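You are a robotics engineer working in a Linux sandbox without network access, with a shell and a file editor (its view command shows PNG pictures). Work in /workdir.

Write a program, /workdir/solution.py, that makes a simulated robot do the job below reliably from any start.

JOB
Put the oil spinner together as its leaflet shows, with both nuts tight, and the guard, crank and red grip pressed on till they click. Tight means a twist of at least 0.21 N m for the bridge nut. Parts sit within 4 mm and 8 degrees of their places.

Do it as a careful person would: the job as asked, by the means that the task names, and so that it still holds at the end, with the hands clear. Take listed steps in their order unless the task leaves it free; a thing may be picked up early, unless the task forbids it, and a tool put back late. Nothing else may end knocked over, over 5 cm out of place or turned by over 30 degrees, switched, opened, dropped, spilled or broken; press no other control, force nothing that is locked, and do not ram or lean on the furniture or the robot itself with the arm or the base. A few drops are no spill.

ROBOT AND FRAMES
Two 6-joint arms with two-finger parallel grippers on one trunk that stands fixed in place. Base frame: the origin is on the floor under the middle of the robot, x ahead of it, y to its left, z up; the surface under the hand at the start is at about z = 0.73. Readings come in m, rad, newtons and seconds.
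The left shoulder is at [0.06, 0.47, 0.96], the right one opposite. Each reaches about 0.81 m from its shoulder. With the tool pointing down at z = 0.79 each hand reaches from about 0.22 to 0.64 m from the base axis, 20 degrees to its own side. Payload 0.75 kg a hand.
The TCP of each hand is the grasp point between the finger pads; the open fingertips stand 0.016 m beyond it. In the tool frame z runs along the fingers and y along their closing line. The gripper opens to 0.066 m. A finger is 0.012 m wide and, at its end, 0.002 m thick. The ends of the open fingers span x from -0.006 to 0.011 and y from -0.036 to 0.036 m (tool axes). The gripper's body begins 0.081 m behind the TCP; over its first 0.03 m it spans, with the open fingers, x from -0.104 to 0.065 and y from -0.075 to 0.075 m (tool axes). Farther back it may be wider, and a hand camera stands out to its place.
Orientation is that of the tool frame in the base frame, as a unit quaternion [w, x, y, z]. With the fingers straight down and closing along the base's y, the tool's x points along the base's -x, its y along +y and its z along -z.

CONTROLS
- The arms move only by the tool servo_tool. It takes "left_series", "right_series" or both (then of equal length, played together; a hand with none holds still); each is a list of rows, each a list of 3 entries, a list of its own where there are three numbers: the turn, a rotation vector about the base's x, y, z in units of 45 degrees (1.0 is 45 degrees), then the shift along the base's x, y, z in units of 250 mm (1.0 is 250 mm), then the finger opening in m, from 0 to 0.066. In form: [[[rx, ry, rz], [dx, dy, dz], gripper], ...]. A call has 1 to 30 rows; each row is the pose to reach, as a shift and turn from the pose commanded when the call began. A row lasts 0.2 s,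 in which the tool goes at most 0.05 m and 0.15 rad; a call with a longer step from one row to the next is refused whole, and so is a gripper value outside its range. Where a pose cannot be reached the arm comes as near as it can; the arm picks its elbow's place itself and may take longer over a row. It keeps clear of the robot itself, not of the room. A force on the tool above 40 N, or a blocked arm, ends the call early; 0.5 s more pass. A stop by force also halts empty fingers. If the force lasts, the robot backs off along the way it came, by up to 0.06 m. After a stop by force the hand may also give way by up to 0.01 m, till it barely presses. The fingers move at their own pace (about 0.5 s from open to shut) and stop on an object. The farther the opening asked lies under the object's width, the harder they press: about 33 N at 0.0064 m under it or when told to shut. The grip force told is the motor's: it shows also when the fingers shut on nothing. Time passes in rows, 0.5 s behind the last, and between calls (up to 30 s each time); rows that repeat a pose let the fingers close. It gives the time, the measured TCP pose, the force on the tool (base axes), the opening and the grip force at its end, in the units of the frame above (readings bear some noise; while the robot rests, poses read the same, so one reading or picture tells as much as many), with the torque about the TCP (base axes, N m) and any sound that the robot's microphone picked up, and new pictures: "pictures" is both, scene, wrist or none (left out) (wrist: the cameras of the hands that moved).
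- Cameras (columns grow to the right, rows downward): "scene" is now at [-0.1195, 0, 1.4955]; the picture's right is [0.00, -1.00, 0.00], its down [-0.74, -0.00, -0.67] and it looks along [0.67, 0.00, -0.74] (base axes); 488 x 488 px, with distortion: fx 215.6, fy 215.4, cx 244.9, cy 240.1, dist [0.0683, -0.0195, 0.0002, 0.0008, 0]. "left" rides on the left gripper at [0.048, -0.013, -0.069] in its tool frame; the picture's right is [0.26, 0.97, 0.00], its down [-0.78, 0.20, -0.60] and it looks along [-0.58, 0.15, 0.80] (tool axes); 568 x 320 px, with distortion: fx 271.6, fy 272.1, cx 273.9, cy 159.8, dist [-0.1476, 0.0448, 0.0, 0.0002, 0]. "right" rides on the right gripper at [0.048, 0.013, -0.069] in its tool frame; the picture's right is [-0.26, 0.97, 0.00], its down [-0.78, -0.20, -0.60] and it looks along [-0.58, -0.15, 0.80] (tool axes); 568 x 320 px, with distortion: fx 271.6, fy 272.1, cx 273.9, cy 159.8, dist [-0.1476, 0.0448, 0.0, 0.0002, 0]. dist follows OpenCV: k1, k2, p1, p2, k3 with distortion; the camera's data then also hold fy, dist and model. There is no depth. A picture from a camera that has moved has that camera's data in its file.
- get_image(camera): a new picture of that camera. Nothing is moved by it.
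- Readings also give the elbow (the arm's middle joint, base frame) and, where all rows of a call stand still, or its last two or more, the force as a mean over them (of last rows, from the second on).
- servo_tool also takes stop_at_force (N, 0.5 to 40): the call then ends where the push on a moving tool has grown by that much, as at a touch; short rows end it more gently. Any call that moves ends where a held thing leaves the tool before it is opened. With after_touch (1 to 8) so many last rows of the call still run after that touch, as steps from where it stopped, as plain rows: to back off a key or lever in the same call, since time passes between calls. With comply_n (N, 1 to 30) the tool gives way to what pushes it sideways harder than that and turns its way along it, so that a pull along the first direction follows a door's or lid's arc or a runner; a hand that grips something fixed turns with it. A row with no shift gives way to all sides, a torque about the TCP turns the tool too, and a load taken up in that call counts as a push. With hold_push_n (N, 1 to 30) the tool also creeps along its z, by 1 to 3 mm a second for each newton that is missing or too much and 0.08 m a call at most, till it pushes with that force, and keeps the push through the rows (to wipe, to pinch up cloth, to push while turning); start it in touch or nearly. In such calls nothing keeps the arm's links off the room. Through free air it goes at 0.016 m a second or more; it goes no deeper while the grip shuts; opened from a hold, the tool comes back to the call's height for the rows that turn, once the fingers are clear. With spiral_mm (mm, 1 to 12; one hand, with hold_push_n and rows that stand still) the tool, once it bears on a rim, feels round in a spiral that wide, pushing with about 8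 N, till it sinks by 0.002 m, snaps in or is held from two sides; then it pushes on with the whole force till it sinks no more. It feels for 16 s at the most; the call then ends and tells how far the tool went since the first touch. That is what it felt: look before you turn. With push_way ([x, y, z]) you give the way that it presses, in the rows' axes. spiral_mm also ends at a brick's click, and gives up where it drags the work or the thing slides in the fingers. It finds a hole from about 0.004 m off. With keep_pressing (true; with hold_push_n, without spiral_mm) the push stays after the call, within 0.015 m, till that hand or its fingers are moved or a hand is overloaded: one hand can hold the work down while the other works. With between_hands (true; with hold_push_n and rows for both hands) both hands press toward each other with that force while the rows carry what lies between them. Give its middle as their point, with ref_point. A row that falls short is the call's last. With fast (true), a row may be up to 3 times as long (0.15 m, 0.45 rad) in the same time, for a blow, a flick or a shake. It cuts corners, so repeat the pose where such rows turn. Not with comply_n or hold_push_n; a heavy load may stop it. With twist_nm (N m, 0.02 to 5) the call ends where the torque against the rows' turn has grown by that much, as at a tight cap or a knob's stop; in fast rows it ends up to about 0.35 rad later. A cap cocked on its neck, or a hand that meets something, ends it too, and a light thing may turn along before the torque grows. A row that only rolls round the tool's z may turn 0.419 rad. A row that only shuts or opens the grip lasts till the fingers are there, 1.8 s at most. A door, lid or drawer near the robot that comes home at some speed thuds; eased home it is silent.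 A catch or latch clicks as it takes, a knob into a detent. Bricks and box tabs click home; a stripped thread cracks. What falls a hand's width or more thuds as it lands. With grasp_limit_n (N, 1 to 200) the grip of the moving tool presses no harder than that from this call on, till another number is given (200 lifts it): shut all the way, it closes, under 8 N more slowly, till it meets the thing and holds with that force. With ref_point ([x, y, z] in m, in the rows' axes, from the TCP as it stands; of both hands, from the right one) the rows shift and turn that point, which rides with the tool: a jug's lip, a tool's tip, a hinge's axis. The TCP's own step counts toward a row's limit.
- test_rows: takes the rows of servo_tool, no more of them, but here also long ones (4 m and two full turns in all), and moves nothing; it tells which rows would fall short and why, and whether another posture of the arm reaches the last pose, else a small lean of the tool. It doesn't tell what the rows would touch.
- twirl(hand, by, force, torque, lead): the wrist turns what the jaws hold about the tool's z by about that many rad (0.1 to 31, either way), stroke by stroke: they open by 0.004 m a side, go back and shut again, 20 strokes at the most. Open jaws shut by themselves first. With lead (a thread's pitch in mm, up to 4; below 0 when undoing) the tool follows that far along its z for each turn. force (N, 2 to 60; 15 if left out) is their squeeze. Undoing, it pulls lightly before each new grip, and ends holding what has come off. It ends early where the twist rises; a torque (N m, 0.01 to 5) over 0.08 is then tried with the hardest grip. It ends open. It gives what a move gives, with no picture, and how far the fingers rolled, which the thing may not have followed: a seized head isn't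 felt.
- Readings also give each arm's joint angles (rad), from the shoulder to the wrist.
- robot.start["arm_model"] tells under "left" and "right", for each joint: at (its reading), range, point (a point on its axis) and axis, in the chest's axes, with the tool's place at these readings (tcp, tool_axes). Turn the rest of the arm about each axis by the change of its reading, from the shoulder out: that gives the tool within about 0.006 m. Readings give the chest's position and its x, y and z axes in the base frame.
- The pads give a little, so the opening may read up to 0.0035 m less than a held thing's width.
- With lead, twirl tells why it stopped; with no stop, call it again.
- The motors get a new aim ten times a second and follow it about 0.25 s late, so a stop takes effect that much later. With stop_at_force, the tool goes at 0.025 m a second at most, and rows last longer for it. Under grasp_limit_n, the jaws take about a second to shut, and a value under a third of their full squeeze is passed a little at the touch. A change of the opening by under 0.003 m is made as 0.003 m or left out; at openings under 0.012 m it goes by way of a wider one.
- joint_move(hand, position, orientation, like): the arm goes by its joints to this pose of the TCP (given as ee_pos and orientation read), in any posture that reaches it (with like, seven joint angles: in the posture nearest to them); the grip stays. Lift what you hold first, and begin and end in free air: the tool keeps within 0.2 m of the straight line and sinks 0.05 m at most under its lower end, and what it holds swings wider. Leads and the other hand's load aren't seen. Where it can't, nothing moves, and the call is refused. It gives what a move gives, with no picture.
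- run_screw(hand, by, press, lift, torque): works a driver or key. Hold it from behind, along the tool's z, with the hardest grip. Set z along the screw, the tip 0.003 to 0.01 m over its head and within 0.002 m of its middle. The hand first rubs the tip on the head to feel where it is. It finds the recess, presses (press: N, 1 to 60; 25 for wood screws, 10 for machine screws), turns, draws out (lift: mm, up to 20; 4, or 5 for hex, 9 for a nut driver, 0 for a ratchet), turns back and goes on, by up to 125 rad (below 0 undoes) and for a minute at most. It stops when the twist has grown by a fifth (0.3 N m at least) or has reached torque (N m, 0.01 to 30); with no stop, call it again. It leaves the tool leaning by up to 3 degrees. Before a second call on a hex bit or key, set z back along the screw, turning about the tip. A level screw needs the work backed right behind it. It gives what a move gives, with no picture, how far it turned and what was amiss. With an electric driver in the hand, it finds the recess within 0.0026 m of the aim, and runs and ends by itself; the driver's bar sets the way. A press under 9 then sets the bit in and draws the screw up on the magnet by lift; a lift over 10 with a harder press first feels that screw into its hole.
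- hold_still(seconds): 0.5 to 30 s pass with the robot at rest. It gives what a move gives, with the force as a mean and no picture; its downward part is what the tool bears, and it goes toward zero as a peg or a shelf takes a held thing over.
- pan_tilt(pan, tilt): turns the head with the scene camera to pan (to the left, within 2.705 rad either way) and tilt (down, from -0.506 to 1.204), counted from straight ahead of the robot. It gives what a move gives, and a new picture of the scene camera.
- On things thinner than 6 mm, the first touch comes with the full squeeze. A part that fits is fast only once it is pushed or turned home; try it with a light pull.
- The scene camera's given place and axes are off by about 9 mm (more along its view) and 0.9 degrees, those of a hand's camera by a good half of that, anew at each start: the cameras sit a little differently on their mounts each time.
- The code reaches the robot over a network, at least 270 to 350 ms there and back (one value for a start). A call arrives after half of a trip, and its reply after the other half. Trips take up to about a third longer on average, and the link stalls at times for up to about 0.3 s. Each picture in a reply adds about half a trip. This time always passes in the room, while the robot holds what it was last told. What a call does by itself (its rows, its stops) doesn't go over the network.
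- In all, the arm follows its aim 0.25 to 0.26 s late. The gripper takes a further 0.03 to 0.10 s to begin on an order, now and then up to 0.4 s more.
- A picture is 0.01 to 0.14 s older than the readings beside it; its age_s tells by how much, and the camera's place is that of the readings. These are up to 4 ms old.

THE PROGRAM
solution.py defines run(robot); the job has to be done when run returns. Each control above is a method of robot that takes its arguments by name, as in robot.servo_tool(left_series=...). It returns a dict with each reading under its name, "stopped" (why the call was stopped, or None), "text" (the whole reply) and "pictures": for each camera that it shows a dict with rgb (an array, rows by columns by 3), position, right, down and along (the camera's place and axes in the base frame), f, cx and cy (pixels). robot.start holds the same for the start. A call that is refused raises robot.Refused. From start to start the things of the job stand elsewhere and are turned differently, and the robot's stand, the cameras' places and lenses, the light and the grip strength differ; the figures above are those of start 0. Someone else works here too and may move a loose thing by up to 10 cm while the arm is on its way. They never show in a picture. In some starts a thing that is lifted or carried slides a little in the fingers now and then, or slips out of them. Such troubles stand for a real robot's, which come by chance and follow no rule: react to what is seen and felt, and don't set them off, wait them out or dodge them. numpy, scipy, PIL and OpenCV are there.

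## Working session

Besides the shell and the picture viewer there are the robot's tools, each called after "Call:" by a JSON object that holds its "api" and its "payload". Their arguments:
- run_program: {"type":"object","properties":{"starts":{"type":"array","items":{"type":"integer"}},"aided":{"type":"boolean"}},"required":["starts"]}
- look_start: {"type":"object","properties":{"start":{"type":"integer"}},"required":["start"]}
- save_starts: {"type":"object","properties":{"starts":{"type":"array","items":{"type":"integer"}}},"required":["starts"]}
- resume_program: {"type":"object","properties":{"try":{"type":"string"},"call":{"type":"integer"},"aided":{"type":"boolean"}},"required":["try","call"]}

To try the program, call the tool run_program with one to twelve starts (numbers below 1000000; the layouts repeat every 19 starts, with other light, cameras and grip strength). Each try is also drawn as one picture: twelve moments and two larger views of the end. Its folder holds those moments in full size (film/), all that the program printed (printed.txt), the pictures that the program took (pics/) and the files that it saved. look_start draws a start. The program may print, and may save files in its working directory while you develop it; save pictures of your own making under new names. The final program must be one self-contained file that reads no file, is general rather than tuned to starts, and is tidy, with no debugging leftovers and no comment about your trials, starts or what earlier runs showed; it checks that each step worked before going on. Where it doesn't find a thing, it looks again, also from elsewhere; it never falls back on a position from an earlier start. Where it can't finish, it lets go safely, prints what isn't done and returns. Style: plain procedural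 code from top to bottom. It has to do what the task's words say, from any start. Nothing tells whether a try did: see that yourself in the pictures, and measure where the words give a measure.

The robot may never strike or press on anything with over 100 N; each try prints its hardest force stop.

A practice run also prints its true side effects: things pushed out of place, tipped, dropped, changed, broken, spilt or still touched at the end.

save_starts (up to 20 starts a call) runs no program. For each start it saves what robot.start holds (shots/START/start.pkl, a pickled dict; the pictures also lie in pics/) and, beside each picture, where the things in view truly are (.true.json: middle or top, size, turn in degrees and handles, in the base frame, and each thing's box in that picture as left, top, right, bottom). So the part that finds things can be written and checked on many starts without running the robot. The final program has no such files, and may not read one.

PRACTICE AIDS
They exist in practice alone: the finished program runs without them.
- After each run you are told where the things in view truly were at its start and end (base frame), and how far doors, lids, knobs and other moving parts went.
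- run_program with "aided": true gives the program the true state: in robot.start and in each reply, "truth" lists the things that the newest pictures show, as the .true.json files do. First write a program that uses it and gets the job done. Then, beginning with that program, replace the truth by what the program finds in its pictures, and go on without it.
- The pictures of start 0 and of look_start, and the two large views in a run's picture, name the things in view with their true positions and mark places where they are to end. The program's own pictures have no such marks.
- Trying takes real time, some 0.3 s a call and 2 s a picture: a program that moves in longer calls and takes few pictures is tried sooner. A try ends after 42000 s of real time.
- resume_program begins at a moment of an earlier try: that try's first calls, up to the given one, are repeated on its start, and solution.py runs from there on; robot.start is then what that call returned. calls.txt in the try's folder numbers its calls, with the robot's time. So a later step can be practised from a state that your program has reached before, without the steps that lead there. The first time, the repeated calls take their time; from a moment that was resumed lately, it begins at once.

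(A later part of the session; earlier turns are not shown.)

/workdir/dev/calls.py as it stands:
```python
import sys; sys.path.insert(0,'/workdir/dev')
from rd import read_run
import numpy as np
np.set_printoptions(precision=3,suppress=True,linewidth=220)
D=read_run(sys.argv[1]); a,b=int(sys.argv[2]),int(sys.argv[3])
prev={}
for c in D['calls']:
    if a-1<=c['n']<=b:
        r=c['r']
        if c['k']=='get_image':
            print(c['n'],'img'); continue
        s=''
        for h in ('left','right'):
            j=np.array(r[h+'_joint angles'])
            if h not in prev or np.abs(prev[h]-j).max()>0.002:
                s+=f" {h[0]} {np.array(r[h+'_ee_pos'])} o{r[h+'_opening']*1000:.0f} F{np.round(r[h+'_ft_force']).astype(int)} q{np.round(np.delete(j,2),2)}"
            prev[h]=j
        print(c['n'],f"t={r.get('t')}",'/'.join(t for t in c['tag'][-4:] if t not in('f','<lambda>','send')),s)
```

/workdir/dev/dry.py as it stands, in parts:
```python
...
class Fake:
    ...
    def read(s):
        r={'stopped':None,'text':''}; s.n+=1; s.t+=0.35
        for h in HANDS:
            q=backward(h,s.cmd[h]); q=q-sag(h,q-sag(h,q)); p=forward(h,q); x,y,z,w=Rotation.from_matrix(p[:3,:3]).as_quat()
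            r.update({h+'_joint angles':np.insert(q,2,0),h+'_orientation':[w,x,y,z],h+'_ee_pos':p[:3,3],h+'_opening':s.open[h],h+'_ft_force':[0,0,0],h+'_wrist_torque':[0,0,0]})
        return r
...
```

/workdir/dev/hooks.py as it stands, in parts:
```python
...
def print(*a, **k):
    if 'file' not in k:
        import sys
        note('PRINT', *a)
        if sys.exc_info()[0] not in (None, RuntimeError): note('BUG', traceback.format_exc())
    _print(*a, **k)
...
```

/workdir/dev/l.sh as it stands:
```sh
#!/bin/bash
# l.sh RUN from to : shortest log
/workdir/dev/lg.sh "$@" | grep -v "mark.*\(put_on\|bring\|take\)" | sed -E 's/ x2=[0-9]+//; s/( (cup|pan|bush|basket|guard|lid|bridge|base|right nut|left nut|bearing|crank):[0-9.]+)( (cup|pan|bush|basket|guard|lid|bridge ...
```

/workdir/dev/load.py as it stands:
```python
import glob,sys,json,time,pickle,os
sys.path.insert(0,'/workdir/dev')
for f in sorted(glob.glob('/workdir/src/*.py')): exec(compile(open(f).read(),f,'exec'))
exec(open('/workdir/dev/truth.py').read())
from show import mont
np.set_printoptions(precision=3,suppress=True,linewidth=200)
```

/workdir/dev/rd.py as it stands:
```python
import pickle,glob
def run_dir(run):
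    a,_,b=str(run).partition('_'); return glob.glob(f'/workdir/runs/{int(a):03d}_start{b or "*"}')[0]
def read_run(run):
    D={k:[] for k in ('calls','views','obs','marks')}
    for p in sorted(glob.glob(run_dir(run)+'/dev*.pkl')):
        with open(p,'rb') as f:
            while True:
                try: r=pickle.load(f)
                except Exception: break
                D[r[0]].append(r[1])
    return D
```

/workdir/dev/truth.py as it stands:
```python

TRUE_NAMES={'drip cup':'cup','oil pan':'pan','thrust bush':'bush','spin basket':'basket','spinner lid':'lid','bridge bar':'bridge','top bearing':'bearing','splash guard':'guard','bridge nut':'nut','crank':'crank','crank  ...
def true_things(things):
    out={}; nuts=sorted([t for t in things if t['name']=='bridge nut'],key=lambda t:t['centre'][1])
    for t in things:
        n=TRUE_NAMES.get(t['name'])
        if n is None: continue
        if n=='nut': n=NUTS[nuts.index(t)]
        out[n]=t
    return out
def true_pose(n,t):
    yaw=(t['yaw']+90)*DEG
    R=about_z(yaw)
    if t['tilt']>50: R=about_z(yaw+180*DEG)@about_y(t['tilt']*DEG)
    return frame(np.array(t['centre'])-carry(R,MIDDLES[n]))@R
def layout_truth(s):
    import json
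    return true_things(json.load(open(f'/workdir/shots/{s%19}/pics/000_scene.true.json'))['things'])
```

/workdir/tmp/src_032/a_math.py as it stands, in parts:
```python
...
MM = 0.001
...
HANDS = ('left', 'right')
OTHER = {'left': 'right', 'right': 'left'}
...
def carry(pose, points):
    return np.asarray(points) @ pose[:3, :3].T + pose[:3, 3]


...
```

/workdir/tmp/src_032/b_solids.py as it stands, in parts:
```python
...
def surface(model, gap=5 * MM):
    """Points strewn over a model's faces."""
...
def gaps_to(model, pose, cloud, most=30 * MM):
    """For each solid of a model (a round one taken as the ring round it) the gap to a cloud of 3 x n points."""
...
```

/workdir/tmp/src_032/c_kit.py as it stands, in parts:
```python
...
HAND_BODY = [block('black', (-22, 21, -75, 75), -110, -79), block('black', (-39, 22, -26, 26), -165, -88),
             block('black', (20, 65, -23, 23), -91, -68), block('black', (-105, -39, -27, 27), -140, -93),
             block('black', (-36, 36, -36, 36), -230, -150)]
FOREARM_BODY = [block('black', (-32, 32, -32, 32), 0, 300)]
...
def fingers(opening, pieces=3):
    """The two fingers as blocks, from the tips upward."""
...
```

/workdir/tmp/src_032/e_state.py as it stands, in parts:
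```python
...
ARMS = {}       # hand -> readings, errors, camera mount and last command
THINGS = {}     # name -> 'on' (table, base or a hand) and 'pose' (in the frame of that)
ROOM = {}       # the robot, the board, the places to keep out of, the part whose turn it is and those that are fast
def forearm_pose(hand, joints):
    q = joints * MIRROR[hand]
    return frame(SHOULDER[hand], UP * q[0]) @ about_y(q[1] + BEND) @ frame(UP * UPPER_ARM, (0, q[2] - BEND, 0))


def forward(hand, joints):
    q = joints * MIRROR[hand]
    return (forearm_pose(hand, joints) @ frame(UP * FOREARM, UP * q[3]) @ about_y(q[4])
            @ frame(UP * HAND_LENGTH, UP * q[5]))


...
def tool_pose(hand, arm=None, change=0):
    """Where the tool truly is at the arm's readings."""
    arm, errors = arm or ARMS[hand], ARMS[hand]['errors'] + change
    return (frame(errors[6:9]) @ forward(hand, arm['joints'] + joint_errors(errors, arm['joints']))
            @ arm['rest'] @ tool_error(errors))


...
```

```bash
cd /workdir && python dev/calls.py 32_108 343 356 | cut -c1-220; cat > tmp/g1.py <<'EOF'
exec(open('/workdir/dev/load.py').read())
from rd import read_run
D=read_run('32_108'); m=D['marks'][19]; s=m['state']
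ARMS.update(s['arms']); THINGS.update(s['things']); ROOM.update(s['room'])
model=fingers(.03)+HAND_BODY
for nm,f in (('true',lambda h: tool_pose(h)),('read',lambda h: forward(h,ARMS[h]['joints']))):
    for a in HANDS:
        b=OTHER[a]
        skin=carry(f(b),surface(fingers(ARMS[b]['opening'])+HAND_BODY,5*MM)).T
        fa=carry(forearm_pose(b,ARMS[b]['joints']),surface(FOREARM_BODY)).T
        print(nm,a,gaps_to(fingers(ARMS[a]['opening'])+HAND_BODY,f(a),skin,.1)/MM,gaps_to(model,f(a),fa,.1)/MM)
for h in HANDS: print(h,tool_pose(h),forward(h,ARMS[h]['joints'])[:3,3])
EOF
python tmp/g1.py; dev/l.sh 32_113 1130 1260 | cut -c1-150
```

```text
342 img
343 img
344 t=712.5 h_steer/steer/follow  l [0.575 0.015 0.812] o22 F[-9 10  1] q[ 0.84  1.05  0.87 -0.69  0.7   1.02] r [0.291 0.023 0.862] o66 F[-3 -9  1] q[ 1.27  0.7   1.23 -0.42  1.14  1.15]
345 t=713.8 h_steer/steer/follow  l [0.575 0.015 0.807] o22 F[-6  6  2] q[ 0.84  1.06  0.87 -0.69  0.69  1.03]
346 t=715.2 free_hands/ease  l [0.575 0.015 0.808] o22 F[-6  6 -2] q[ 0.84  1.06  0.87 -0.69  0.7   1.03]
347 t=716.8 free_hands/set_grip  l [0.576 0.014 0.81 ] o32 F[-4  5  0] q[ 0.84  1.05  0.86 -0.69  0.7   1.03]
348 t=718.9 h_steer/steer/follow  l [0.569 0.016 0.825] o32 F[  9 -11  -6] q[ 0.85  1.    0.91 -0.68  0.7   1.03]
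349 t=720.3 h_steer/steer/follow  l [0.567 0.016 0.826] o32 F[  9 -11  -4] q[ 0.85  1.    0.92 -0.69  0.7   1.04]
350 t=721.9 view_base/look_at/travel 
351 t=726.1 view_base/look_at/travel  l [0.431 0.139 0.89 ] o32 F[ 6 -5 -2] q[ 0.73  0.43  1.56 -0.    0.92 -0.27]
352 t=727.8 travel/set_grip  l [0.43  0.141 0.889] o66 F[ 5 -4 -2] q[ 0.73  0.43  1.56 -0.    0.93 -0.27]
353 img
354 t=733.6 view_base/look_at/travel  r [ 0.451 -0.096  0.913] o66 F[2 2 2] q[ 0.77  0.7   1.   -0.02  1.42 -0.27]
355 img
356 t=744.6 make_room/park/travel  r [ 0.299 -0.517  1.079] o66 F[5 0 3] q[-0.22 -0.5   1.99  0.04  1.47 -0.23]
true left [100.    100.    100.    100.    100.    100.    100.    100.    100.    100.     38.679] [100. 100. 100. 100. 100. 100. 100. 100. 100. 100. 100.]
true right [100.    100.    100.    100.    100.    100.    100.     91.692 100.     38.679 100.   ] [ 92.256 100.     70.321  88.795  82.755  99.91   75.39   73.984 100.     16.449  86.279]
read left [100.    100.    100.    100.    100.    100.    100.    100.    100.    100.     34.079] [100. 100. 100. 100. 100. 100. 100. 100. 100. 100. 100.]
read right [100.    100.    100.     78.081 100.     90.429  95.77   82.384 100.     34.113 100.   ] [ 91.147 100.     69.715  86.031  81.452  96.839  75.124  72.057 100.     13.84   84.526]
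left [[-0.724  0.197  0.661  0.571]
 [ 0.152  0.98  -0.126  0.025]
 [-0.673  0.009 -0.74   0.822]
 [ 0.     0.     0.     1.   ]] [0.567 0.016 0.825]
right [[-0.899 -0.24   0.367  0.286]
 [-0.257  0.966  0.003  0.025]
 [-0.355 -0.092 -0.93   0.862]
 [ 0.     0.     0.     1.   ]] [0.291 0.024 0.862]
[1131] obs221 lr ok base:0.82 base@table [558.8 -29.3 828.8] tilt 0.0 yaw 0.2 | err [0.8 -0.3 1.8] T0 Y0
[1131] mark77 >> inspect left nut
[1131] obs222 lr ok left nut:0.87 left nut@base [583. 59.1 909.4] tilt 0.5 | err [1. 0.1 0.4] T0 Y-63
[1131] mark78 >> install bearing
[1131] PLAN bearing left spot | s 0.2 az 120 slant 40 at [601.6 444.9 750.9] | s 0.3 az -90 slant 40 at [399.9 10.5 756.4] 16.5s
[1136] obs223 l ok bearing:0.70 bearing@table [601.1 444.8 740.5] tilt 180.0 | err [2.1 -0.2 0.5] T180 Y116
[1140] obs224 l ok bearing:0.73 bearing@table [601.3 444.9 740.5] tilt 180.0 | err [2.3 -0.1 0.5] T180 Y116
[1144] obs225 l ok bearing:0.74 bearing@table [601.2 445.1 740.5] tilt 180.0 | err [2.2 0.1 0.5] T180 Y116
[1150] obs226 l ok bearing:0.79 bearing@left [601.6 446. 769.2] tilt 175.5 | err [2.6 -0. 0.2] T180 Y116
[1150] mark80 >> put_down bearing
[1153] obs227 l ok bearing:0.82 bearing@left [399.2 0.1 776. ] tilt 100.0 | err [1.2 1.1 0. ] T96 Y-94
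[1157] mark81 >> let_go bearing
[1159] MOVED bearing [0.398, 0.0, 0.754] [0.394, 0.008, 0.751] tilt 63
[1160] MOVED bearing [0.394, 0.008, 0.751] [0.399, 0.008, 0.751] tilt 63
[1162] obs228 l FAIL bearing:0.49 bearing@table [399.8 0.5 753.6] tilt 100.1 | err [0.8 -7.5 2.6] T63 Y-91
[1162] PRINT bearing: the bearing did not stay where it was put; looking again
[1162] mark82 >> recover bearing
[1167] obs229 lr ok base:0.80 base@table [558.4 -29.1 828.8] tilt 0.0 yaw 0.1 | err [0.4 -0.1 1.8] T0 Y0
[1173] obs230 spot bearing 0.64[400. 14.] 0.17[424. 6.]
[1177] obs231 recognise 0.75 bearing@table [400.6 9.3 750.5] tilt 63.9 | err [1.6 1.3 -0.5] T63 Y-91
[1177] obs232 l ok bearing:0.73 bearing@table [400.5 8.9 750.4] tilt 61.9 | err [1.5 0.9 -0.6] T63 Y-91
[1177] obs233 l ok bearing:0.76 bearing@table [400.7 9.1 750.3] tilt 62.8 | err [1.7 1.1 -0.7] T63 Y-91
[1177] PLAN bearing right seat | s 0.1 az 90 slant 13 at [400.7 18.4 745.6] | s 0.7 az 80 slant 50 at [581.9 -29.8 888.9] 0.5s
[1183] obs234 r ok bearing:0.86 bearing@table [400.1 9.3 750.5] tilt 62.6 | err [1.1 1.3 -0.5] T63 Y-91
[1186] obs235 r ok bearing:0.87 bearing@table [400. 9. 750.4] tilt 62.5 | err [1. 1. -0.6] T63 Y-91
[1191] obs236 r ok bearing:0.87 bearing@table [400. 9. 750.9] tilt 62.4 | err [1. 1. -0.1] T63 Y-91
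[1197] obs237 r ok bearing:0.79 JUMP bearing@right [400.5 10.7 772.7] tilt 50.3 | err [1.5 2.7 -5.3] T63 Y-90
[1202] obs238 lr ok bearing:0.67 bearing@right [580.8 -31. 954.9] tilt 0.5 | err [0.8 3. -4.1] T13 Y76
[1203] mark86 >> slide_on bearing
[1206] obs239 lr ok bearing:0.63 bearing@right [583.3 -26.9 943.6] tilt 0.6 | err [0.3 3.1 -4.4] T13 Y75
[1208] MOVED basket [0.582, -0.03, 0.869] [0.584, -0.029, 0.879] tilt 1
[1208] MOVED lid [0.582, -0.029, 0.874] [0.583, -0.028, 0.878] tilt 0
[1208] ODD {'right hand out of reach, approached as far as the arm can': 'row 2 (row 2: the arm is stretched; short by 0.005 m and 0.0 rad)'}
[1208] PRINT bearing: the right arm stopped short: out of reach; looking again
[1208] mark87 >> recover bearing
[1209] MOVED basket [0.584, -0.029, 0.879] [0.582, -0.03, 0.869] tilt 1
[1209] MOVED lid [0.583, -0.028, 0.878] [0.582, -0.029, 0.874] tilt 0
[1211] MOVED basket [0.583, -0.029, 0.869] [0.584, -0.029, 0.873] tilt 2
[1212] MOVED basket [0.584, -0.029, 0.873] [0.582, -0.029, 0.869] tilt 0
[1224] obs240 r ok bearing:0.83 JUMP bearing@right [578.9 -29.4 936.3] tilt 3.2 | err [-0.1 0.6 -1.7] T2 Y68
[1227] mark88 >> put_down bearing
[1233] obs241 r ok bearing:0.75 bearing@right [373.5 -351.7 776.5] tilt 1.2 | err [1.5 0.3 -1.5] T2 Y-63
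[1238] mark89 >> let_go bearing
[1244] obs242 r ok bearing:0.86 bearing@table [370.3 -349.9 748.4] tilt 0.0 | err [0.3 0.1 0.4] T0 Y-62
[1250] obs243 lr ok base:0.83 base@table [558.9 -28.7 828.8] tilt 0.0 yaw 0.2 | err [0.9 0.3 1.8] T0 Y0
[1257] obs244 spot bearing 0.90[368. -350.] 0.18[392. -358.]
```

```bash
cd /workdir && wc -l src/*.py && cat src/f_plan.py
```

```text
    89 src/a_math.py
   156 src/b_solids.py
   108 src/c_kit.py
   189 src/d_vision.py
   260 src/e_state.py
   350 src/f_plan.py
   162 src/g_motion.py
   218 src/h_find.py
   441 src/i_skills.py
    31 src/j_run.py
  2004 total


# ---------------------------------------------------------------- planning

def cheapest(options, further_cost, tries=60):
    """Of (cost, choice) pairs the best one once further_cost(choice) is added, which is asked only where it matters."""
    best = (np.inf, None)
    for count, (cost, choice) in enumerate(sorted(options, key=lambda option: option[0])):
        if cost + 0.1 >= best[0] or count >= tries:
            break
        cost += further_cost(choice)
        if cost < best[0]:
            best = (cost, choice)
    return best


def strain(joints):
    """How awkward postures are: nearly straight at elbow or wrist, or near a joint's end. Endless if too much so."""
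    bend, wrist, room = joints[..., 2] - BEND, joints[..., 4], np.minimum(joints - LOWEST, HIGHEST - joints).min(-1)
    cost = (3 * ramp(bend, 0.75, 0.22) ** 2 + 1.5 * ramp(wrist, 0.6, 0.25) ** 2 + 1.5 * ramp(room, 0.35, 0.06) ** 2
            + 0.08 * (joints[..., 3] ** 2 + joints[..., 5] ** 2))
    return np.where((bend < 0.22) | (wrist < 0.25) | (room < 0.06), np.inf, cost)


def obstacles(hand, skip=None):
    """The points that a hand has to keep off; those of the other hand are left out if no hand is named."""
    clouds = [ROBOT_CLOUD, *ROOM['keep out']]
    clouds += [carry(pose_of(name), CLOUDS[name]) for name in THINGS if name != skip and THINGS[name]['on'] != hand]
    if hand:
        other = ARMS[OTHER[hand]]
        skin = surface(fingers(other['opening']) + HAND_BODY, 10 * MM)
        clouds += [carry(pose, skin) for pose in [tool_pose(OTHER[hand])] + other['claims']]
    return np.ascontiguousarray(np.concatenate(clouds).T)


def qualms(hand, joints):
    """The cost of postures like those in which the present part has given trouble."""
    return sum(1.5 * np.exp(-((joints - other) ** 2).sum(-1) / 0.25) for other in ARMS[hand]['troubles'])


def beyond_board(points):
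    return (np.abs(carry(inverse(ROOM['board']), points)) - WORK_BOARD['bounds'][1])[..., :2].max(-1)


def ground_under(points, margin=5 * MM):
    """The level of the board near points, or else of the table, with headroom for parts that are not found yet."""
    return np.where(beyond_board(points) < margin, BOARD, TABLE) + ROOM['headroom']


def hand_gaps(hand, joints, model, cloud):
    """The room that is left at the fingertips, and round the rest of the hand and the forearm."""
    pose = pose_at(hand, joints)
    corners = carry(pose, [solid['points'] for solid in model])
    edges = np.linspace(corners[:, :4], corners[:, 4:], 6)
    gaps = np.minimum(gaps_to(model, pose, cloud), (edges[..., 2] - ground_under(edges)).min((0, 2)))
    if pose[0, 3] < 0.35:  # the robot guards its own body by its commands, not by where the hand truly is
        gaps = np.minimum(gaps, gaps_to(model, frame((-3 * MM, 0, -4 * MM)) @ forward(hand, joints), ROBOT_CLOUD.T))
    return gaps[:2].min(), min(gaps[2:].min(), gaps_to(FOREARM_BODY, forearm_pose(hand, joints), cloud)[0])


def lifted_posture(hand, joints, level, pull):
    """The posture with the tool raised to a level and drawn toward the shoulder."""
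    pose = pose_at(hand, joints)
    wrist = pose[:3, 3] - pose[:3, 2] * HAND_LENGTH - SHOULDER[hand]
    height, out = wrist[2] + max(level - pose[2, 3], 0.03), np.hypot(*wrist[:2])
    share = min(max(out - pull, min(out, 0.3)), np.sqrt(0.6 ** 2 - height ** 2)) / out
    lifted = joints_for(hand, frame(np.r_[wrist[:2] * share, height] - wrist) @ pose)
    return lifted if strain(lifted) < np.inf and abs(lifted[3] - joints[3]) < 1 else np.r_[lifted[:3], joints[3:]]


def between(hand, start, goal, step):
    """Postures from start (left out) to goal, no point of the hand going farther than about step at a time."""
    poses = np.array([forward(hand, joints) for joints in np.linspace(start, goal, 5)])
    moves = np.diff(poses, axis=0)
    longest = np.maximum(np.linalg.norm(moves[:, :3, 3], axis=1), 0.2 * np.linalg.norm(moves[:, :3, :3], axis=(1, 2)))
    return list(np.linspace(start, goal, int(4 * longest.max() / step) + 2)[1:])


def plan_route(hand, goal):
    """The corners of a way to the goal posture that keeps the hand and its load off everything, or None."""
    start, load = ARMS[hand]['joints'], holding(hand)
    model, cloud = fingers(ARMS[hand]['opening']) + HAND_BODY, obstacles(hand)

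    def room_at(joints):
        pose, gaps = pose_at(hand, joints), list(hand_gaps(hand, joints, model, cloud))
        if load:
            carried = pose @ THINGS[load]['pose']
            gaps += [gaps_to(KIT[load]['model'], carried, cloud).min(),
                     (CLOUDS[load] @ carried[2, :3]).min() + carried[2, 3] - BOARD]
        return pose[:3, 3], np.array(gaps)

    ends = [room_at(start), room_at(goal)]

    def risk(corners):
        total = 0
        for a, b in zip([start] + corners, corners):
            for joints in between(hand, a, b, 15 * MM):
                place, gaps = room_at(joints)
                wanted = np.min([room - 2 * MM + 0.25 * np.linalg.norm(place - end) for end, room in ends], 0)
                total += np.sum((np.maximum(np.minimum(wanted, 28 * MM) - gaps, 0) / (10 * MM)) ** 2)
                if (gaps < np.minimum(np.minimum(ends[0][1], ends[1][1]) - 4 * MM, 2 * MM)).any():
                    return np.inf
        return total

    routes = [[goal]] + [[lifted_posture(hand, start, level, first), lifted_posture(hand, goal, level, last), goal]
                         for level in (0.85, 0.91, 0.97, 1.03, 1.1)
                         for first, last in ((0, 0), (0.07, 0), (0, 0.07), (0.15, 0.15))]
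    return cheapest([(np.abs(np.diff([start] + route, axis=0)).sum(0) @ (1, 1, 0.5, 0.2, 0.2, 0.1), route)
                     for route in routes], risk)[1]


def plan_viewpoint(hand, target, distance, slope, heading=None):
    """A free posture that shows the target from about so far, looking down at a slope along a heading, or None."""
    heading = bearing_of(target - SHOULDER[hand]) if heading is None else heading
    model, cloud, mount = fingers(WIDE) + fingers(0) + HAND_BODY, obstacles(hand), ARMS[hand]['mount']
    screens = [(KIT[name]['model'], inverse(pose_of(name))) for name in THINGS
               if np.linalg.norm(middle_of(name) - target) > SIZES[name] + 5 * MM]
    screens += [(HAND_BODY, inverse(tool_pose(OTHER[hand]))), (OTHER_KITS, inverse(pose_of('base')))]
    costs, cameras = zip(*[(2 * aside ** 2 + 4 * steeper ** 2 + 3 * (farther - 1),
                            frame(target, UP * (heading + aside)) @ about_y(np.pi / 2 + slope + steeper)
                            @ frame(-UP * distance * farther, (0, 12 * DEG, 0)))
                           for aside in np.arange(-90, 91, 15) * DEG for farther in (1, 1.15, 1.35, 1.7, 2.2, 3)
                           for steeper in np.arange(-50, 41, 10) * DEG if 0 < slope + steeper < 110 * DEG])
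    postures = joints_for(hand, np.array(cameras) @ about_z(np.pi / 2) @ inverse(mount))

    def hindrance(joints):
        gap = min(hand_gaps(hand, joints, model, cloud))
        eye = (pose_at(hand, joints) @ mount)[:3, 3]
        hidden = any(hidden_by(solids, carry(back, [target]), carry(back, eye))[0] for solids, back in screens)
        return np.inf if gap < 18 * MM else 2 * ramp(gap, 30 * MM, 18 * MM) + 5 * hidden

    return cheapest(zip(costs + 0.5 * strain(postures) + 0.5 * qualms(hand, postures), postures), hindrance, 400)[1]


def list_grasps(name):
    """Tool poses in the part's frame, by kind (hold and lean) and heading, with each kind's cost and width."""
    headings = (90, 270) if name == 'bridge' else range(0, 360, 10)
    leans = range(-180, 180, 5) if name in SMALL else range(-60, 61, 5)
    kinds = [(frame(np.array([-back, aside, up]) * MM) @ about_y(np.pi - lean * DEG), cost, width)
             for back, aside, up, width, cost in KIT[name]['holds'] for lean in leans]
    if 'lying' in KIT[name]:  # on its side it can also be taken from end to end
        kinds += [(frame(MIDDLES[name], UP * turn * DEG) @ about_x(way * DEG) @ frame(-UP * back * MM), 0.6 * back,
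                   KIT[name]['top'][0]) for way in (90, -90) for turn in (0, 5) for back in (3, 5)]
    poses, costs, widths = zip(*kinds)
    return {'tools': np.array([about_z(heading * DEG) for heading in headings]) @ np.array(poses)[:, None] @ frame(-PAD),
            'costs': np.array(costs), 'widths': np.array(widths) * MM}


def backed_off(tools):
    """Where the open hand waits before it takes a part and after it has let go."""
    return frame(UP * 20 * MM) @ tools @ frame(-UP * 22 * MM)


def seat_of(name, height=None):
    """A part's pose in its seat, or at a height (mm) on its way there, as told by the thing that guides it."""
    part = KIT[name]
    place = np.r_[part['seat'][:2], height or part['seat'][2]]
    guide = part.get('guides', ['base'])[-1 if place[2] < part['seat'][2] + 20 else 0]
    guide = guide if guide in things_on('base') else 'base'
    return frame(carry(pose_of(guide), (place - KIT[guide]['seat']) * MM), pose_of('base')[:3, :3])


def new_stand(name, hand, pose, seat=False, bother=0, swing=()):
    """All grasps of one hand on a part that lies, or is to lie, at this pose, with the cost of the arm's posture."""
    if name not in GRASPS:
        GRASPS[name] = list_grasps(name)
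    tools = pose @ GRASPS[name]['tools']
    passed = [tools, backed_off(tools)]
    if seat:
        rise = (KIT[name]['gates'][0] - KIT[name]['seat'][2] + 12) * MM
        passed += [frame(UP * rise * share) @ tools for share in (0.5, 1)]
    passed += [pose @ about_z(angle * DEG) @ GRASPS[name]['tools'] for angle in swing]
    joints = joints_for(hand, np.array(passed))
    slant = np.arccos(np.clip(-tools[..., 2, 2], -1, 1))
    cost = ((1 + seat) * strain(joints).max(0) + qualms(hand, joints[0]) + GRASPS[name]['costs'][:, None] + bother
            + 4 * tools[..., 2, 1] ** 2 + (1 + len(swing)) * (slant / (50 * DEG)) ** 2)
    floor = ground_under(tools[..., :3, 3], -20 * MM)
    lowest = (tools[..., 2, :3] @ HAND_CORNERS.T).min(-1) + tools[..., 2, 3]
    barred = (slant > 72 * DEG) | (lowest < floor + 0.5 * MM) | (np.ptp(joints, axis=0).max(-1) > 2.5)
    stand = {'name': name, 'hand': hand, 'pose': pose, 'seat': seat, 'joints': joints, 'crowding': {},
             'cost': np.where(barred, np.inf, cost)}
    return {**stand, 'least': alike_grasps(stand)[0].min(1)}


def opening_for(stand, grasp):
    width = GRASPS[stand['name']]['widths'][grasp[0]]
    return width + (14 if not stand['seat'] else 10 if width > 6 * MM else 6) * MM


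def crowding(stand, grasp):
    """The cost of the little room that the hand has with this grasp."""
    hand = stand['hand']
    if 'cloud' not in stand:
        own = carry(stand['pose'], CLOUDS[stand['name']])[:0 if stand['seat'] else None]
        place = stand['pose'][:3, 3]
        stand['cloud'] = within(np.c_[obstacles(None, stand['name']), own.T], place - 0.33, place + 0.33)
    if grasp not in stand['crowding']:
        cost, model = 0, fingers(opening_for(stand, grasp)) + HAND_BODY
        for joints in stand['joints'][(slice(None), *grasp)]:
            if cost < np.inf:
                tips, body = hand_gaps(hand, joints, model, stand['cloud'])
                cost = max(cost, np.inf if tips < 0.5 * MM or body < 3 * MM else
                           2 * ramp(tips, 3.5 * MM, 0.5 * MM) ** 2 + 6 * ramp(body, 14 * MM, 3 * MM) ** 3)
        stand['crowding'][grasp] = cost
    return stand['crowding'][grasp]


def alike_grasps(stand):
    """The stand's costs and grasps in rows; the grasps of a row are the same but for the part's symmetry."""
    kinds, headings = stand['cost'].shape
    alike = KIT[stand['name']]['turns'] or headings
    return stand['cost'].reshape(-1, alike), np.moveaxis(np.indices((kinds, headings)), 0, -1).reshape(-1, alike, 2)


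def best_grasp(stand, row):
    costs, grasps = alike_grasps(stand)
    return cheapest(zip(costs[row], map(tuple, grasps[row])), lambda grasp: crowding(stand, grasp))


def chosen(stand, row):
    """The stand with the best grasp of a row: its tool pose, the openings and the postures that the arm passes."""
    grasp, grasps = best_grasp(stand, row)[1], GRASPS[stand['name']]
    expect(grasp, f"no hand has room to handle the {stand['name']}")
    return {**{key: stand[key] for key in ('name', 'hand', 'pose', 'seat')}, 'row': row,
            'tool': stand['pose'] @ grasps['tools'][grasp], 'width': grasps['widths'][grasp[0]],
            'opening': opening_for(stand, grasp), 'postures': stand['joints'][(slice(None), *grasp)]}


def carry_options(starts, goals):
    return [(cost, (start, goal, row)) for start in starts for goal in goals if start['hand'] == goal['hand']
            for row, cost in enumerate(start['least'] + goal['least']) if cost < np.inf]


def plan_carry(starts, goals):
    """The cost, and the two stands and the row of grasps, of the best way to bring a part from one pose to another."""
    def further_cost(choice):
        cost = 0
        for stand in choice[:2]:
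            if cost < np.inf:
                cost += best_grasp(stand, choice[2])[0] - stand['least'][choice[2]]
        return cost
    return cheapest(carry_options(starts, goals), further_cost, 400)


def free_spots(name):
    """Costs and places on the board with room for a part and the fingers round it."""
    grid = carry(ROOM['board'], [(x * MM, y * MM, 0) for x in range(-150, 151, 10) for y in range(-410, 411, 10)])
    radius = np.linalg.norm(CLOUDS[name][:, :2] - MIDDLES[name][:2], axis=1).max()
    room = np.minimum(cKDTree(obstacles(None, name)[:2].T).query(grid[:, :2])[0], 10 * MM - beyond_board(grid)) - radius
    tightness = np.where(room > 12 * MM, 3 * ramp(room, 55 * MM, 12 * MM) ** 3, np.inf)
    spots = []
    while tightness.min() < np.inf:
        best = np.argmin(tightness + np.abs(grid[:, 1]))
        spots.append((tightness[best], grid[best]))
        tightness[np.linalg.norm(grid - grid[best], axis=1) < 75 * MM] = np.inf
    return spots


def resting(name, place, turn, floor=BOARD):
    """The pose of a part that is turned so, has its middle over a place and touches the floor."""
    middle = carry(turn, MIDDLES[name])
    return frame((place[0] - middle[0], place[1] - middle[1], floor - (CLOUDS[name] @ turn[2, :3]).min())) @ turn


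def plan_move(name, to_seat=True):
    """The next carry for a part: to its seat, or to a free spot from where a hand gets it there better."""
    starts = [new_stand(name, hand, pose_of(name)) for hand in HANDS]
    seats = [new_stand(name, hand, seat_of(name), True) for hand in HANDS]
    direct = plan_carry(starts, seats) if to_seat else (np.inf, None)
    choice = direct[1] if direct[0] < 7 else plan_detour(name, starts, seats, direct[0]) or direct[1]
    expect(choice, f'no hand has room to take the {name}')
    return chosen(choice[0], choice[2]), chosen(choice[1], choice[2])


def plan_set_down(name, hand, row):
    """A free spot for a part that is in the hand already."""
    stands = [new_stand(name, hand, resting(name, spot, about_z(angle * DEG)), bother=tightness)
              for tightness, spot in free_spots(name) for angle in range(0, 360, 30 if KIT[name]['turns'] else 360)]
    expect(stands, f'there is no room to put the {name} down')
    return chosen(min(stands, key=lambda stand: best_grasp(stand, row)[0]), row)


def plan_hold(name):
    """The best grasp for turning a nut that sits on its stud."""
    seats = [new_stand(name, hand, seat_of(name), True, swing=(-40, 40)) for hand in HANDS]
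    choice = plan_carry(seats, seats)[1]
    expect(choice, f'no hand has room to hold the {name}')
    stand = chosen(*choice[1:])
    rise = frame(pose_of(name)[:3, 3] - stand['pose'][:3, 3])
    return {**stand, 'pose': rise @ stand['pose'], 'tool': rise @ stand['tool']}


def plan_swing(stand):
    """The tool's poses in the nut's frame, in the way that tightens it, as far round as arm and room allow."""
    name, hand, seat = stand['name'], stand['hand'], seat_of(stand['name'])
    hold = inverse(stand['pose']) @ stand['tool']
    model, cloud, swing = fingers(stand['opening']) + HAND_BODY, obstacles(hand, name), [hold]
    for way in (1, -1):
        joints = joints_for(hand, seat @ hold)
        for angle in np.arange(7.5, 91, 7.5):
            tool = about_z(way * angle * DEG) @ hold
            before, joints = joints, joints_for(hand, seat @ tool)
            cramped = strain(joints) > 1.8 or hand_gaps(hand, joints, model, cloud)[1] < 12 * MM
            if (cramped and angle > 30) or strain(joints) == np.inf or np.abs(joints - before).max() > 1:
                break
            swing.insert(0 if way > 0 else len(swing), tool)
    return np.array(swing)


def plan_touch(name, hand, options, opening):
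    """Of (cost, tool pose in the frame of a part's seat) pairs, the best for a hand that is to press on the part."""
    model, cloud, seat = fingers(opening) + HAND_BODY, obstacles(None, name), seat_of(name)
    costs, tools = zip(*options)

    def tightness(tool):
        tips, body = hand_gaps(hand, joints_for(hand, seat @ tool), model, cloud)
        return 9 * ramp(tips, 4 * MM, 0) + 9 * ramp(body, 9 * MM, 0)

    postures = joints_for(hand, np.array([raised(seat, rise) @ tools for rise in (0, 40 * MM * (name != 'guard'))]))
    return cheapest(zip(costs + strain(postures).max(0) + qualms(hand, postures[0]), tools), tightness, 400)


def plan_detour(name, starts, seats, most):
    """The first carry of the best way to the seat by a free spot, or None if that costs too much.

    The part is stood upright there; one that is badly turned may be laid on its side first.
    """
    for stand in starts + seats:
        stand['least'] = np.array([best_grasp(stand, row)[0] for row in range(len(stand['least']))])

    def stops(spot, turn):
        return [new_stand(name, hand, resting(name, spot, turn)) for hand in HANDS]

    def rough(*leg):
        return min(carry_options(*leg), key=lambda option: option[0], default=(np.inf, None))

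    def cost_of(way, planner):
        spot, turn, upright = way
        first = upright if turn[2, 2] > 0.9 else stops(spot, turn)
        cost = 3 + planner(starts, first)[0] + min(planner(upright, seats)[0], 18 + 10 * abs(spot[1]))
        return cost if first is upright else cost + 4 + min(planner(first, upright)[0], 20)

    ways, yaws = [], [about_z(angle * DEG) for angle in range(0, 360, 30)]
    sideways = [yaw @ about_y(KIT[name].get('lying', 95) * DEG) for yaw in yaws if name in SMALL and pose_of(name)[2, 2] < 0.6]
    for tightness, spot in free_spots(name):
        for yaw in yaws[:None if KIT[name]['turns'] else 1]:
            upright = stops(spot, yaw)
            ways += [(tightness + cost_of(way, rough), way) for way in [(spot, turn, upright) for turn in [yaw] + sideways]]
    cost, way = cheapest(ways, lambda way: cost_of(way, plan_carry) - cost_of(way, rough), 30)
    return plan_carry(starts, stops(*way[:2]))[1] if cost < most else None
```

```bash
cd /workdir && cat src/g_motion.py
```

```text
# ---------------------------------------------------------------- moving the soft arms

FRICTION = np.array([2, 12, 6, 2, 2, 2]) * 0.001        # rad by which a turning joint trails its command
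STIFFNESS = np.array([150, 250, 235, 72, 70, 25.0])     # N m per rad
TRUST = np.array([0.25, 0.4, 0.35, 0.15, 0.15, 0.15])    # share of a small miss that is put down to the command
PARKED = {hand: frame((0.3, SHOULDER[hand][1] * 1.1, 1.08), (0, 170 * DEG, 0)) for hand in HANDS}


def jacobian(hand, joints):
    """The tool's shift and turn for each joint's turn."""
    pose = forward(hand, joints)
    moved = [forward(hand, joints + step) for step in np.eye(6) * 1e-5]
    return np.array([np.r_[m[:3, 3] - pose[:3, 3], rotvec(m[:3, :3] @ pose[:3, :3].T)] for m in moved]).T / 1e-5


def sag(hand, joints):
    """How far the joints' commands lie from where the arm's weight lets them rest."""
    slopes, pose = jacobian(hand, joints), forward(hand, joints)
    tipping = np.cross(slopes[3:].T, pose[:3, 2])[:, 2]
    return np.r_[0, 0.04 * (slopes[2, 1] - HAND_LENGTH * tipping[1]), -0.008, 0.009 * tipping[3:]]


def send(hand, aims, rest=2, opening=None, **options):
    """Sets the fingers, plays joint commands as rows of the tool, and lets the arm come to rest on the last."""
    arm = ARMS[hand]
    aims = [np.clip(aim, np.r_[LOWEST[:2], BEND + 0.07, LOWEST[3:]] + 0.04, HIGHEST - 0.04) for aim in aims]
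    aims = [aim for a, b in zip([arm['aim']] + aims, aims) for aim in between(hand, a, b, 38 * MM)]
    if opening is not None:
        arm['grip'], aims = opening, [arm['aim']] + aims
    aims = aims + aims[-1:] * rest
    for first in range(0, len(aims), 30):
        start, rows = forward(hand, arm['aim']), []
        for aim in aims[first:first + 30]:
            pose = forward(hand, aim)
            rows.append([list(rotvec(pose[:3, :3] @ start[:3, :3].T) / (45 * DEG)),
                         list((pose[:3, 3] - start[:3, 3]) / 0.25), float(np.clip(arm['grip'], 0, WIDE))])
        reply = take_readings(ROOM['robot'].servo_tool(**{hand + '_series': rows}, **options))
        short = reply['stopped'] or any('out of reach' in key for key in reply) and 'out of reach'
        arm['aim'] = arm['joints'] + sag(hand, arm['joints']) if short else aim
        if 'left the tool' in reply['text']:
            arm['width'] = np.inf
        harmless = not reply['stopped'] and not arm['at work'] and np.abs(aim - arm['aim']).max() < 0.06
        expect(not short or harmless, f'the {hand} arm stopped short: {short}')


def travel(hand, goal, opening=None):
    """Takes the hand through free air to a posture, slowly near both ends. The fingers narrow before, or widen after."""
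    arm = ARMS[hand]
    expect(goal is not None, f'the {hand} hand has nowhere to go')
    if opening is not None and opening < arm['grip']:
        set_grip(hand, opening)
    arm['goal'], route = goal, plan_route(hand, goal)
    expect(route, f'the {hand} hand has no free way')
    fine = np.array([arm['joints']] + [joints for a, b in zip([arm['joints']] + route, route)
                                       for joints in between(hand, a, b, 4 * MM) + [b] * 3 * (b is not goal)])
    fastest, k, aims = 6 if holding(hand) else 7, 0, []
    while k < len(fine) - 1:
        ahead = k + int(np.clip(min(2 + k / 2, (len(fine) - k) / 2), 1, fastest))
        aims.append(fine[ahead] + sag(hand, fine[ahead]) + FRICTION * np.tanh((fine[ahead] - fine[k]) / 0.003))
        k = ahead
    send(hand, aims)
    arm['aim'] = arm['aim'] - 0.6 * (goal - arm['joints'])
    if opening is not None and opening > arm['grip']:
        set_grip(hand, opening)


def parked(hand):
    return np.abs(ARMS[hand]['joints'] - backward(hand, PARKED[hand])).max() < 0.06


def park(hand):
    """Takes the hand out of the way; a move by the joints then sets its command to a known pose."""
    joints = backward(hand, PARKED[hand])
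    if 'base' in THINGS and not parked(hand):
        travel(hand, joints)
    x, y, z, w = Rotation.from_matrix(PARKED[hand][:3, :3]).as_quat()
    take_readings(ROOM['robot'].joint_move(hand=hand, position=list(PARKED[hand][:3, 3]), orientation=[w, x, y, z],
                                           like=list(np.insert(joints, 2, 0))))
    ARMS[hand]['aim'] = joints


def steer(hand, pose, push=0.0, point=PAD, free=True):
    """One straight move to a pose near by."""
    start = tool_pose(hand)
    shift, turn = pose[:3, 3] - start[:3, 3], rotvec(pose @ inverse(start))
    shares = np.linspace(0, 1, int(max(np.linalg.norm(shift), 0.08 * np.linalg.norm(turn)) / (5 * MM)) + 2)
    follow(hand, [nudged(start, shift * share, turn * share) for share in shares[1:]], push, point, free)


def follow(hand, poses, push=0.0, point=PAD, free=True, **options):
    """Takes the tool through poses; each joint is led by its play, and bent for a downward push at a point.

    Commands are only given as steps, so what the joints then lack tells where the command truly stands;
    the more surely if the hand is in free air.
    """
    arm, start = ARMS[hand], tool_pose(hand)
    path = joints_for(hand, np.array([start] + poses))
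    path += arm['joints'] - path[0]
    leads = FRICTION * np.clip(np.diff(path, axis=0) / 0.0015, -1, 1)
    wrench = -push * np.r_[UP, np.cross(start[:3, :3] @ point, UP)]
    aims = [joints + lead + sag(hand, joints) + jacobian(hand, joints).T @ wrench / STIFFNESS
            for joints, lead in list(zip(path, np.r_[leads[:1], leads]))[len(poses) == 1:]]
    send(hand, aims, 1, **options)
    lack = np.clip(path[-2], path[-1] + leads[-1] - FRICTION, path[-1] + leads[-1] + FRICTION) - arm['joints']
    if free and not push:
        expect(abs(arm['force'][2]) < 15, f'the {hand} hand is held up')
        arm['aim'] = arm['aim'] - lack * (TRUST + (0.85 - TRUST) * ramp(np.abs(lack).max(), 0.006, 0.025))
    elif not push:
        arm['aim'] = arm['aim'] - 0.6 * TRUST * lack / max(np.abs(lack).max() / 0.008, 1)


def miss(hand, pose, point):
    """By how much a point that rides with the tool is off, and by what angle the tool is."""
    now = tool_pose(hand)
    return carry(now, point) - carry(pose, point), np.linalg.norm(rotvec(now @ inverse(pose)))


def settle(hand, pose, tolerance=0.8 * MM, point=PAD, free=True):
    for count in range(10 if free else 5):
        shift, turn = miss(hand, pose, point)
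        if max(np.hypot(*shift[:2]), abs(shift[2]) / 2, turn * 0.07) < tolerance * (1 + 0.1 * count):
            return
        steer(hand, pose, free=free)


def glide(hand, pose, step=20 * MM):
    """Goes straight to a pose near by, making up after each step for what the joints trailed."""
    start = tool_pose(hand)
    shift, turn = pose[:3, 3] - start[:3, 3], rotvec(pose @ inverse(start))
    count = int(max(np.linalg.norm(shift), 0.08 * np.linalg.norm(turn)) / step) + 1
    for share in np.arange(1, count + 1) / count:
        steer(hand, nudged(start, shift * share, turn * share))


def feed(hand, pose, point=PAD, slack=0.0, most=9, way=1):
    """Goes straight down (or up) to a pose till it is there or held back by so many newtons; returns what is left.

    Within slack the hand is left to follow a guide sideways.
    """
    push, step, shift = 0, 3 * MM, miss(hand, pose, point)[0]
    for _ in range(50):
        if way * shift[2] < 0.6 * MM or push > most or ARMS[hand]['force'][2] > 32:
            break
        aside = unit(shift[:2]) * min(np.hypot(*shift[:2]), slack)
        drop = min(step, way * shift[2] + 0.3 * MM)
        steer(hand, frame((*aside, shift[2] - way * drop)) @ pose, way * push, point, False)
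        before, shift = shift[2], miss(hand, pose, point)[0]
        went = way * (before - shift[2]) > 0.35 * drop + 0.1 * MM * push
        push, step = (max(push - 3, 0), min(step + 1 * MM, 7 * MM)) if went else (push + 3, 2 * MM)
    return way * shift[2]


def set_grip(hand, opening, **options):
    send(hand, [], 2, opening, **options)


def ease(hand):
    """Takes the push out of the arm, so that it stays where it is when it comes free."""
    arm = ARMS[hand]
    send(hand, between(hand, arm['aim'], arm['joints'] + sag(hand, arm['joints']), 8 * MM), 1)
```

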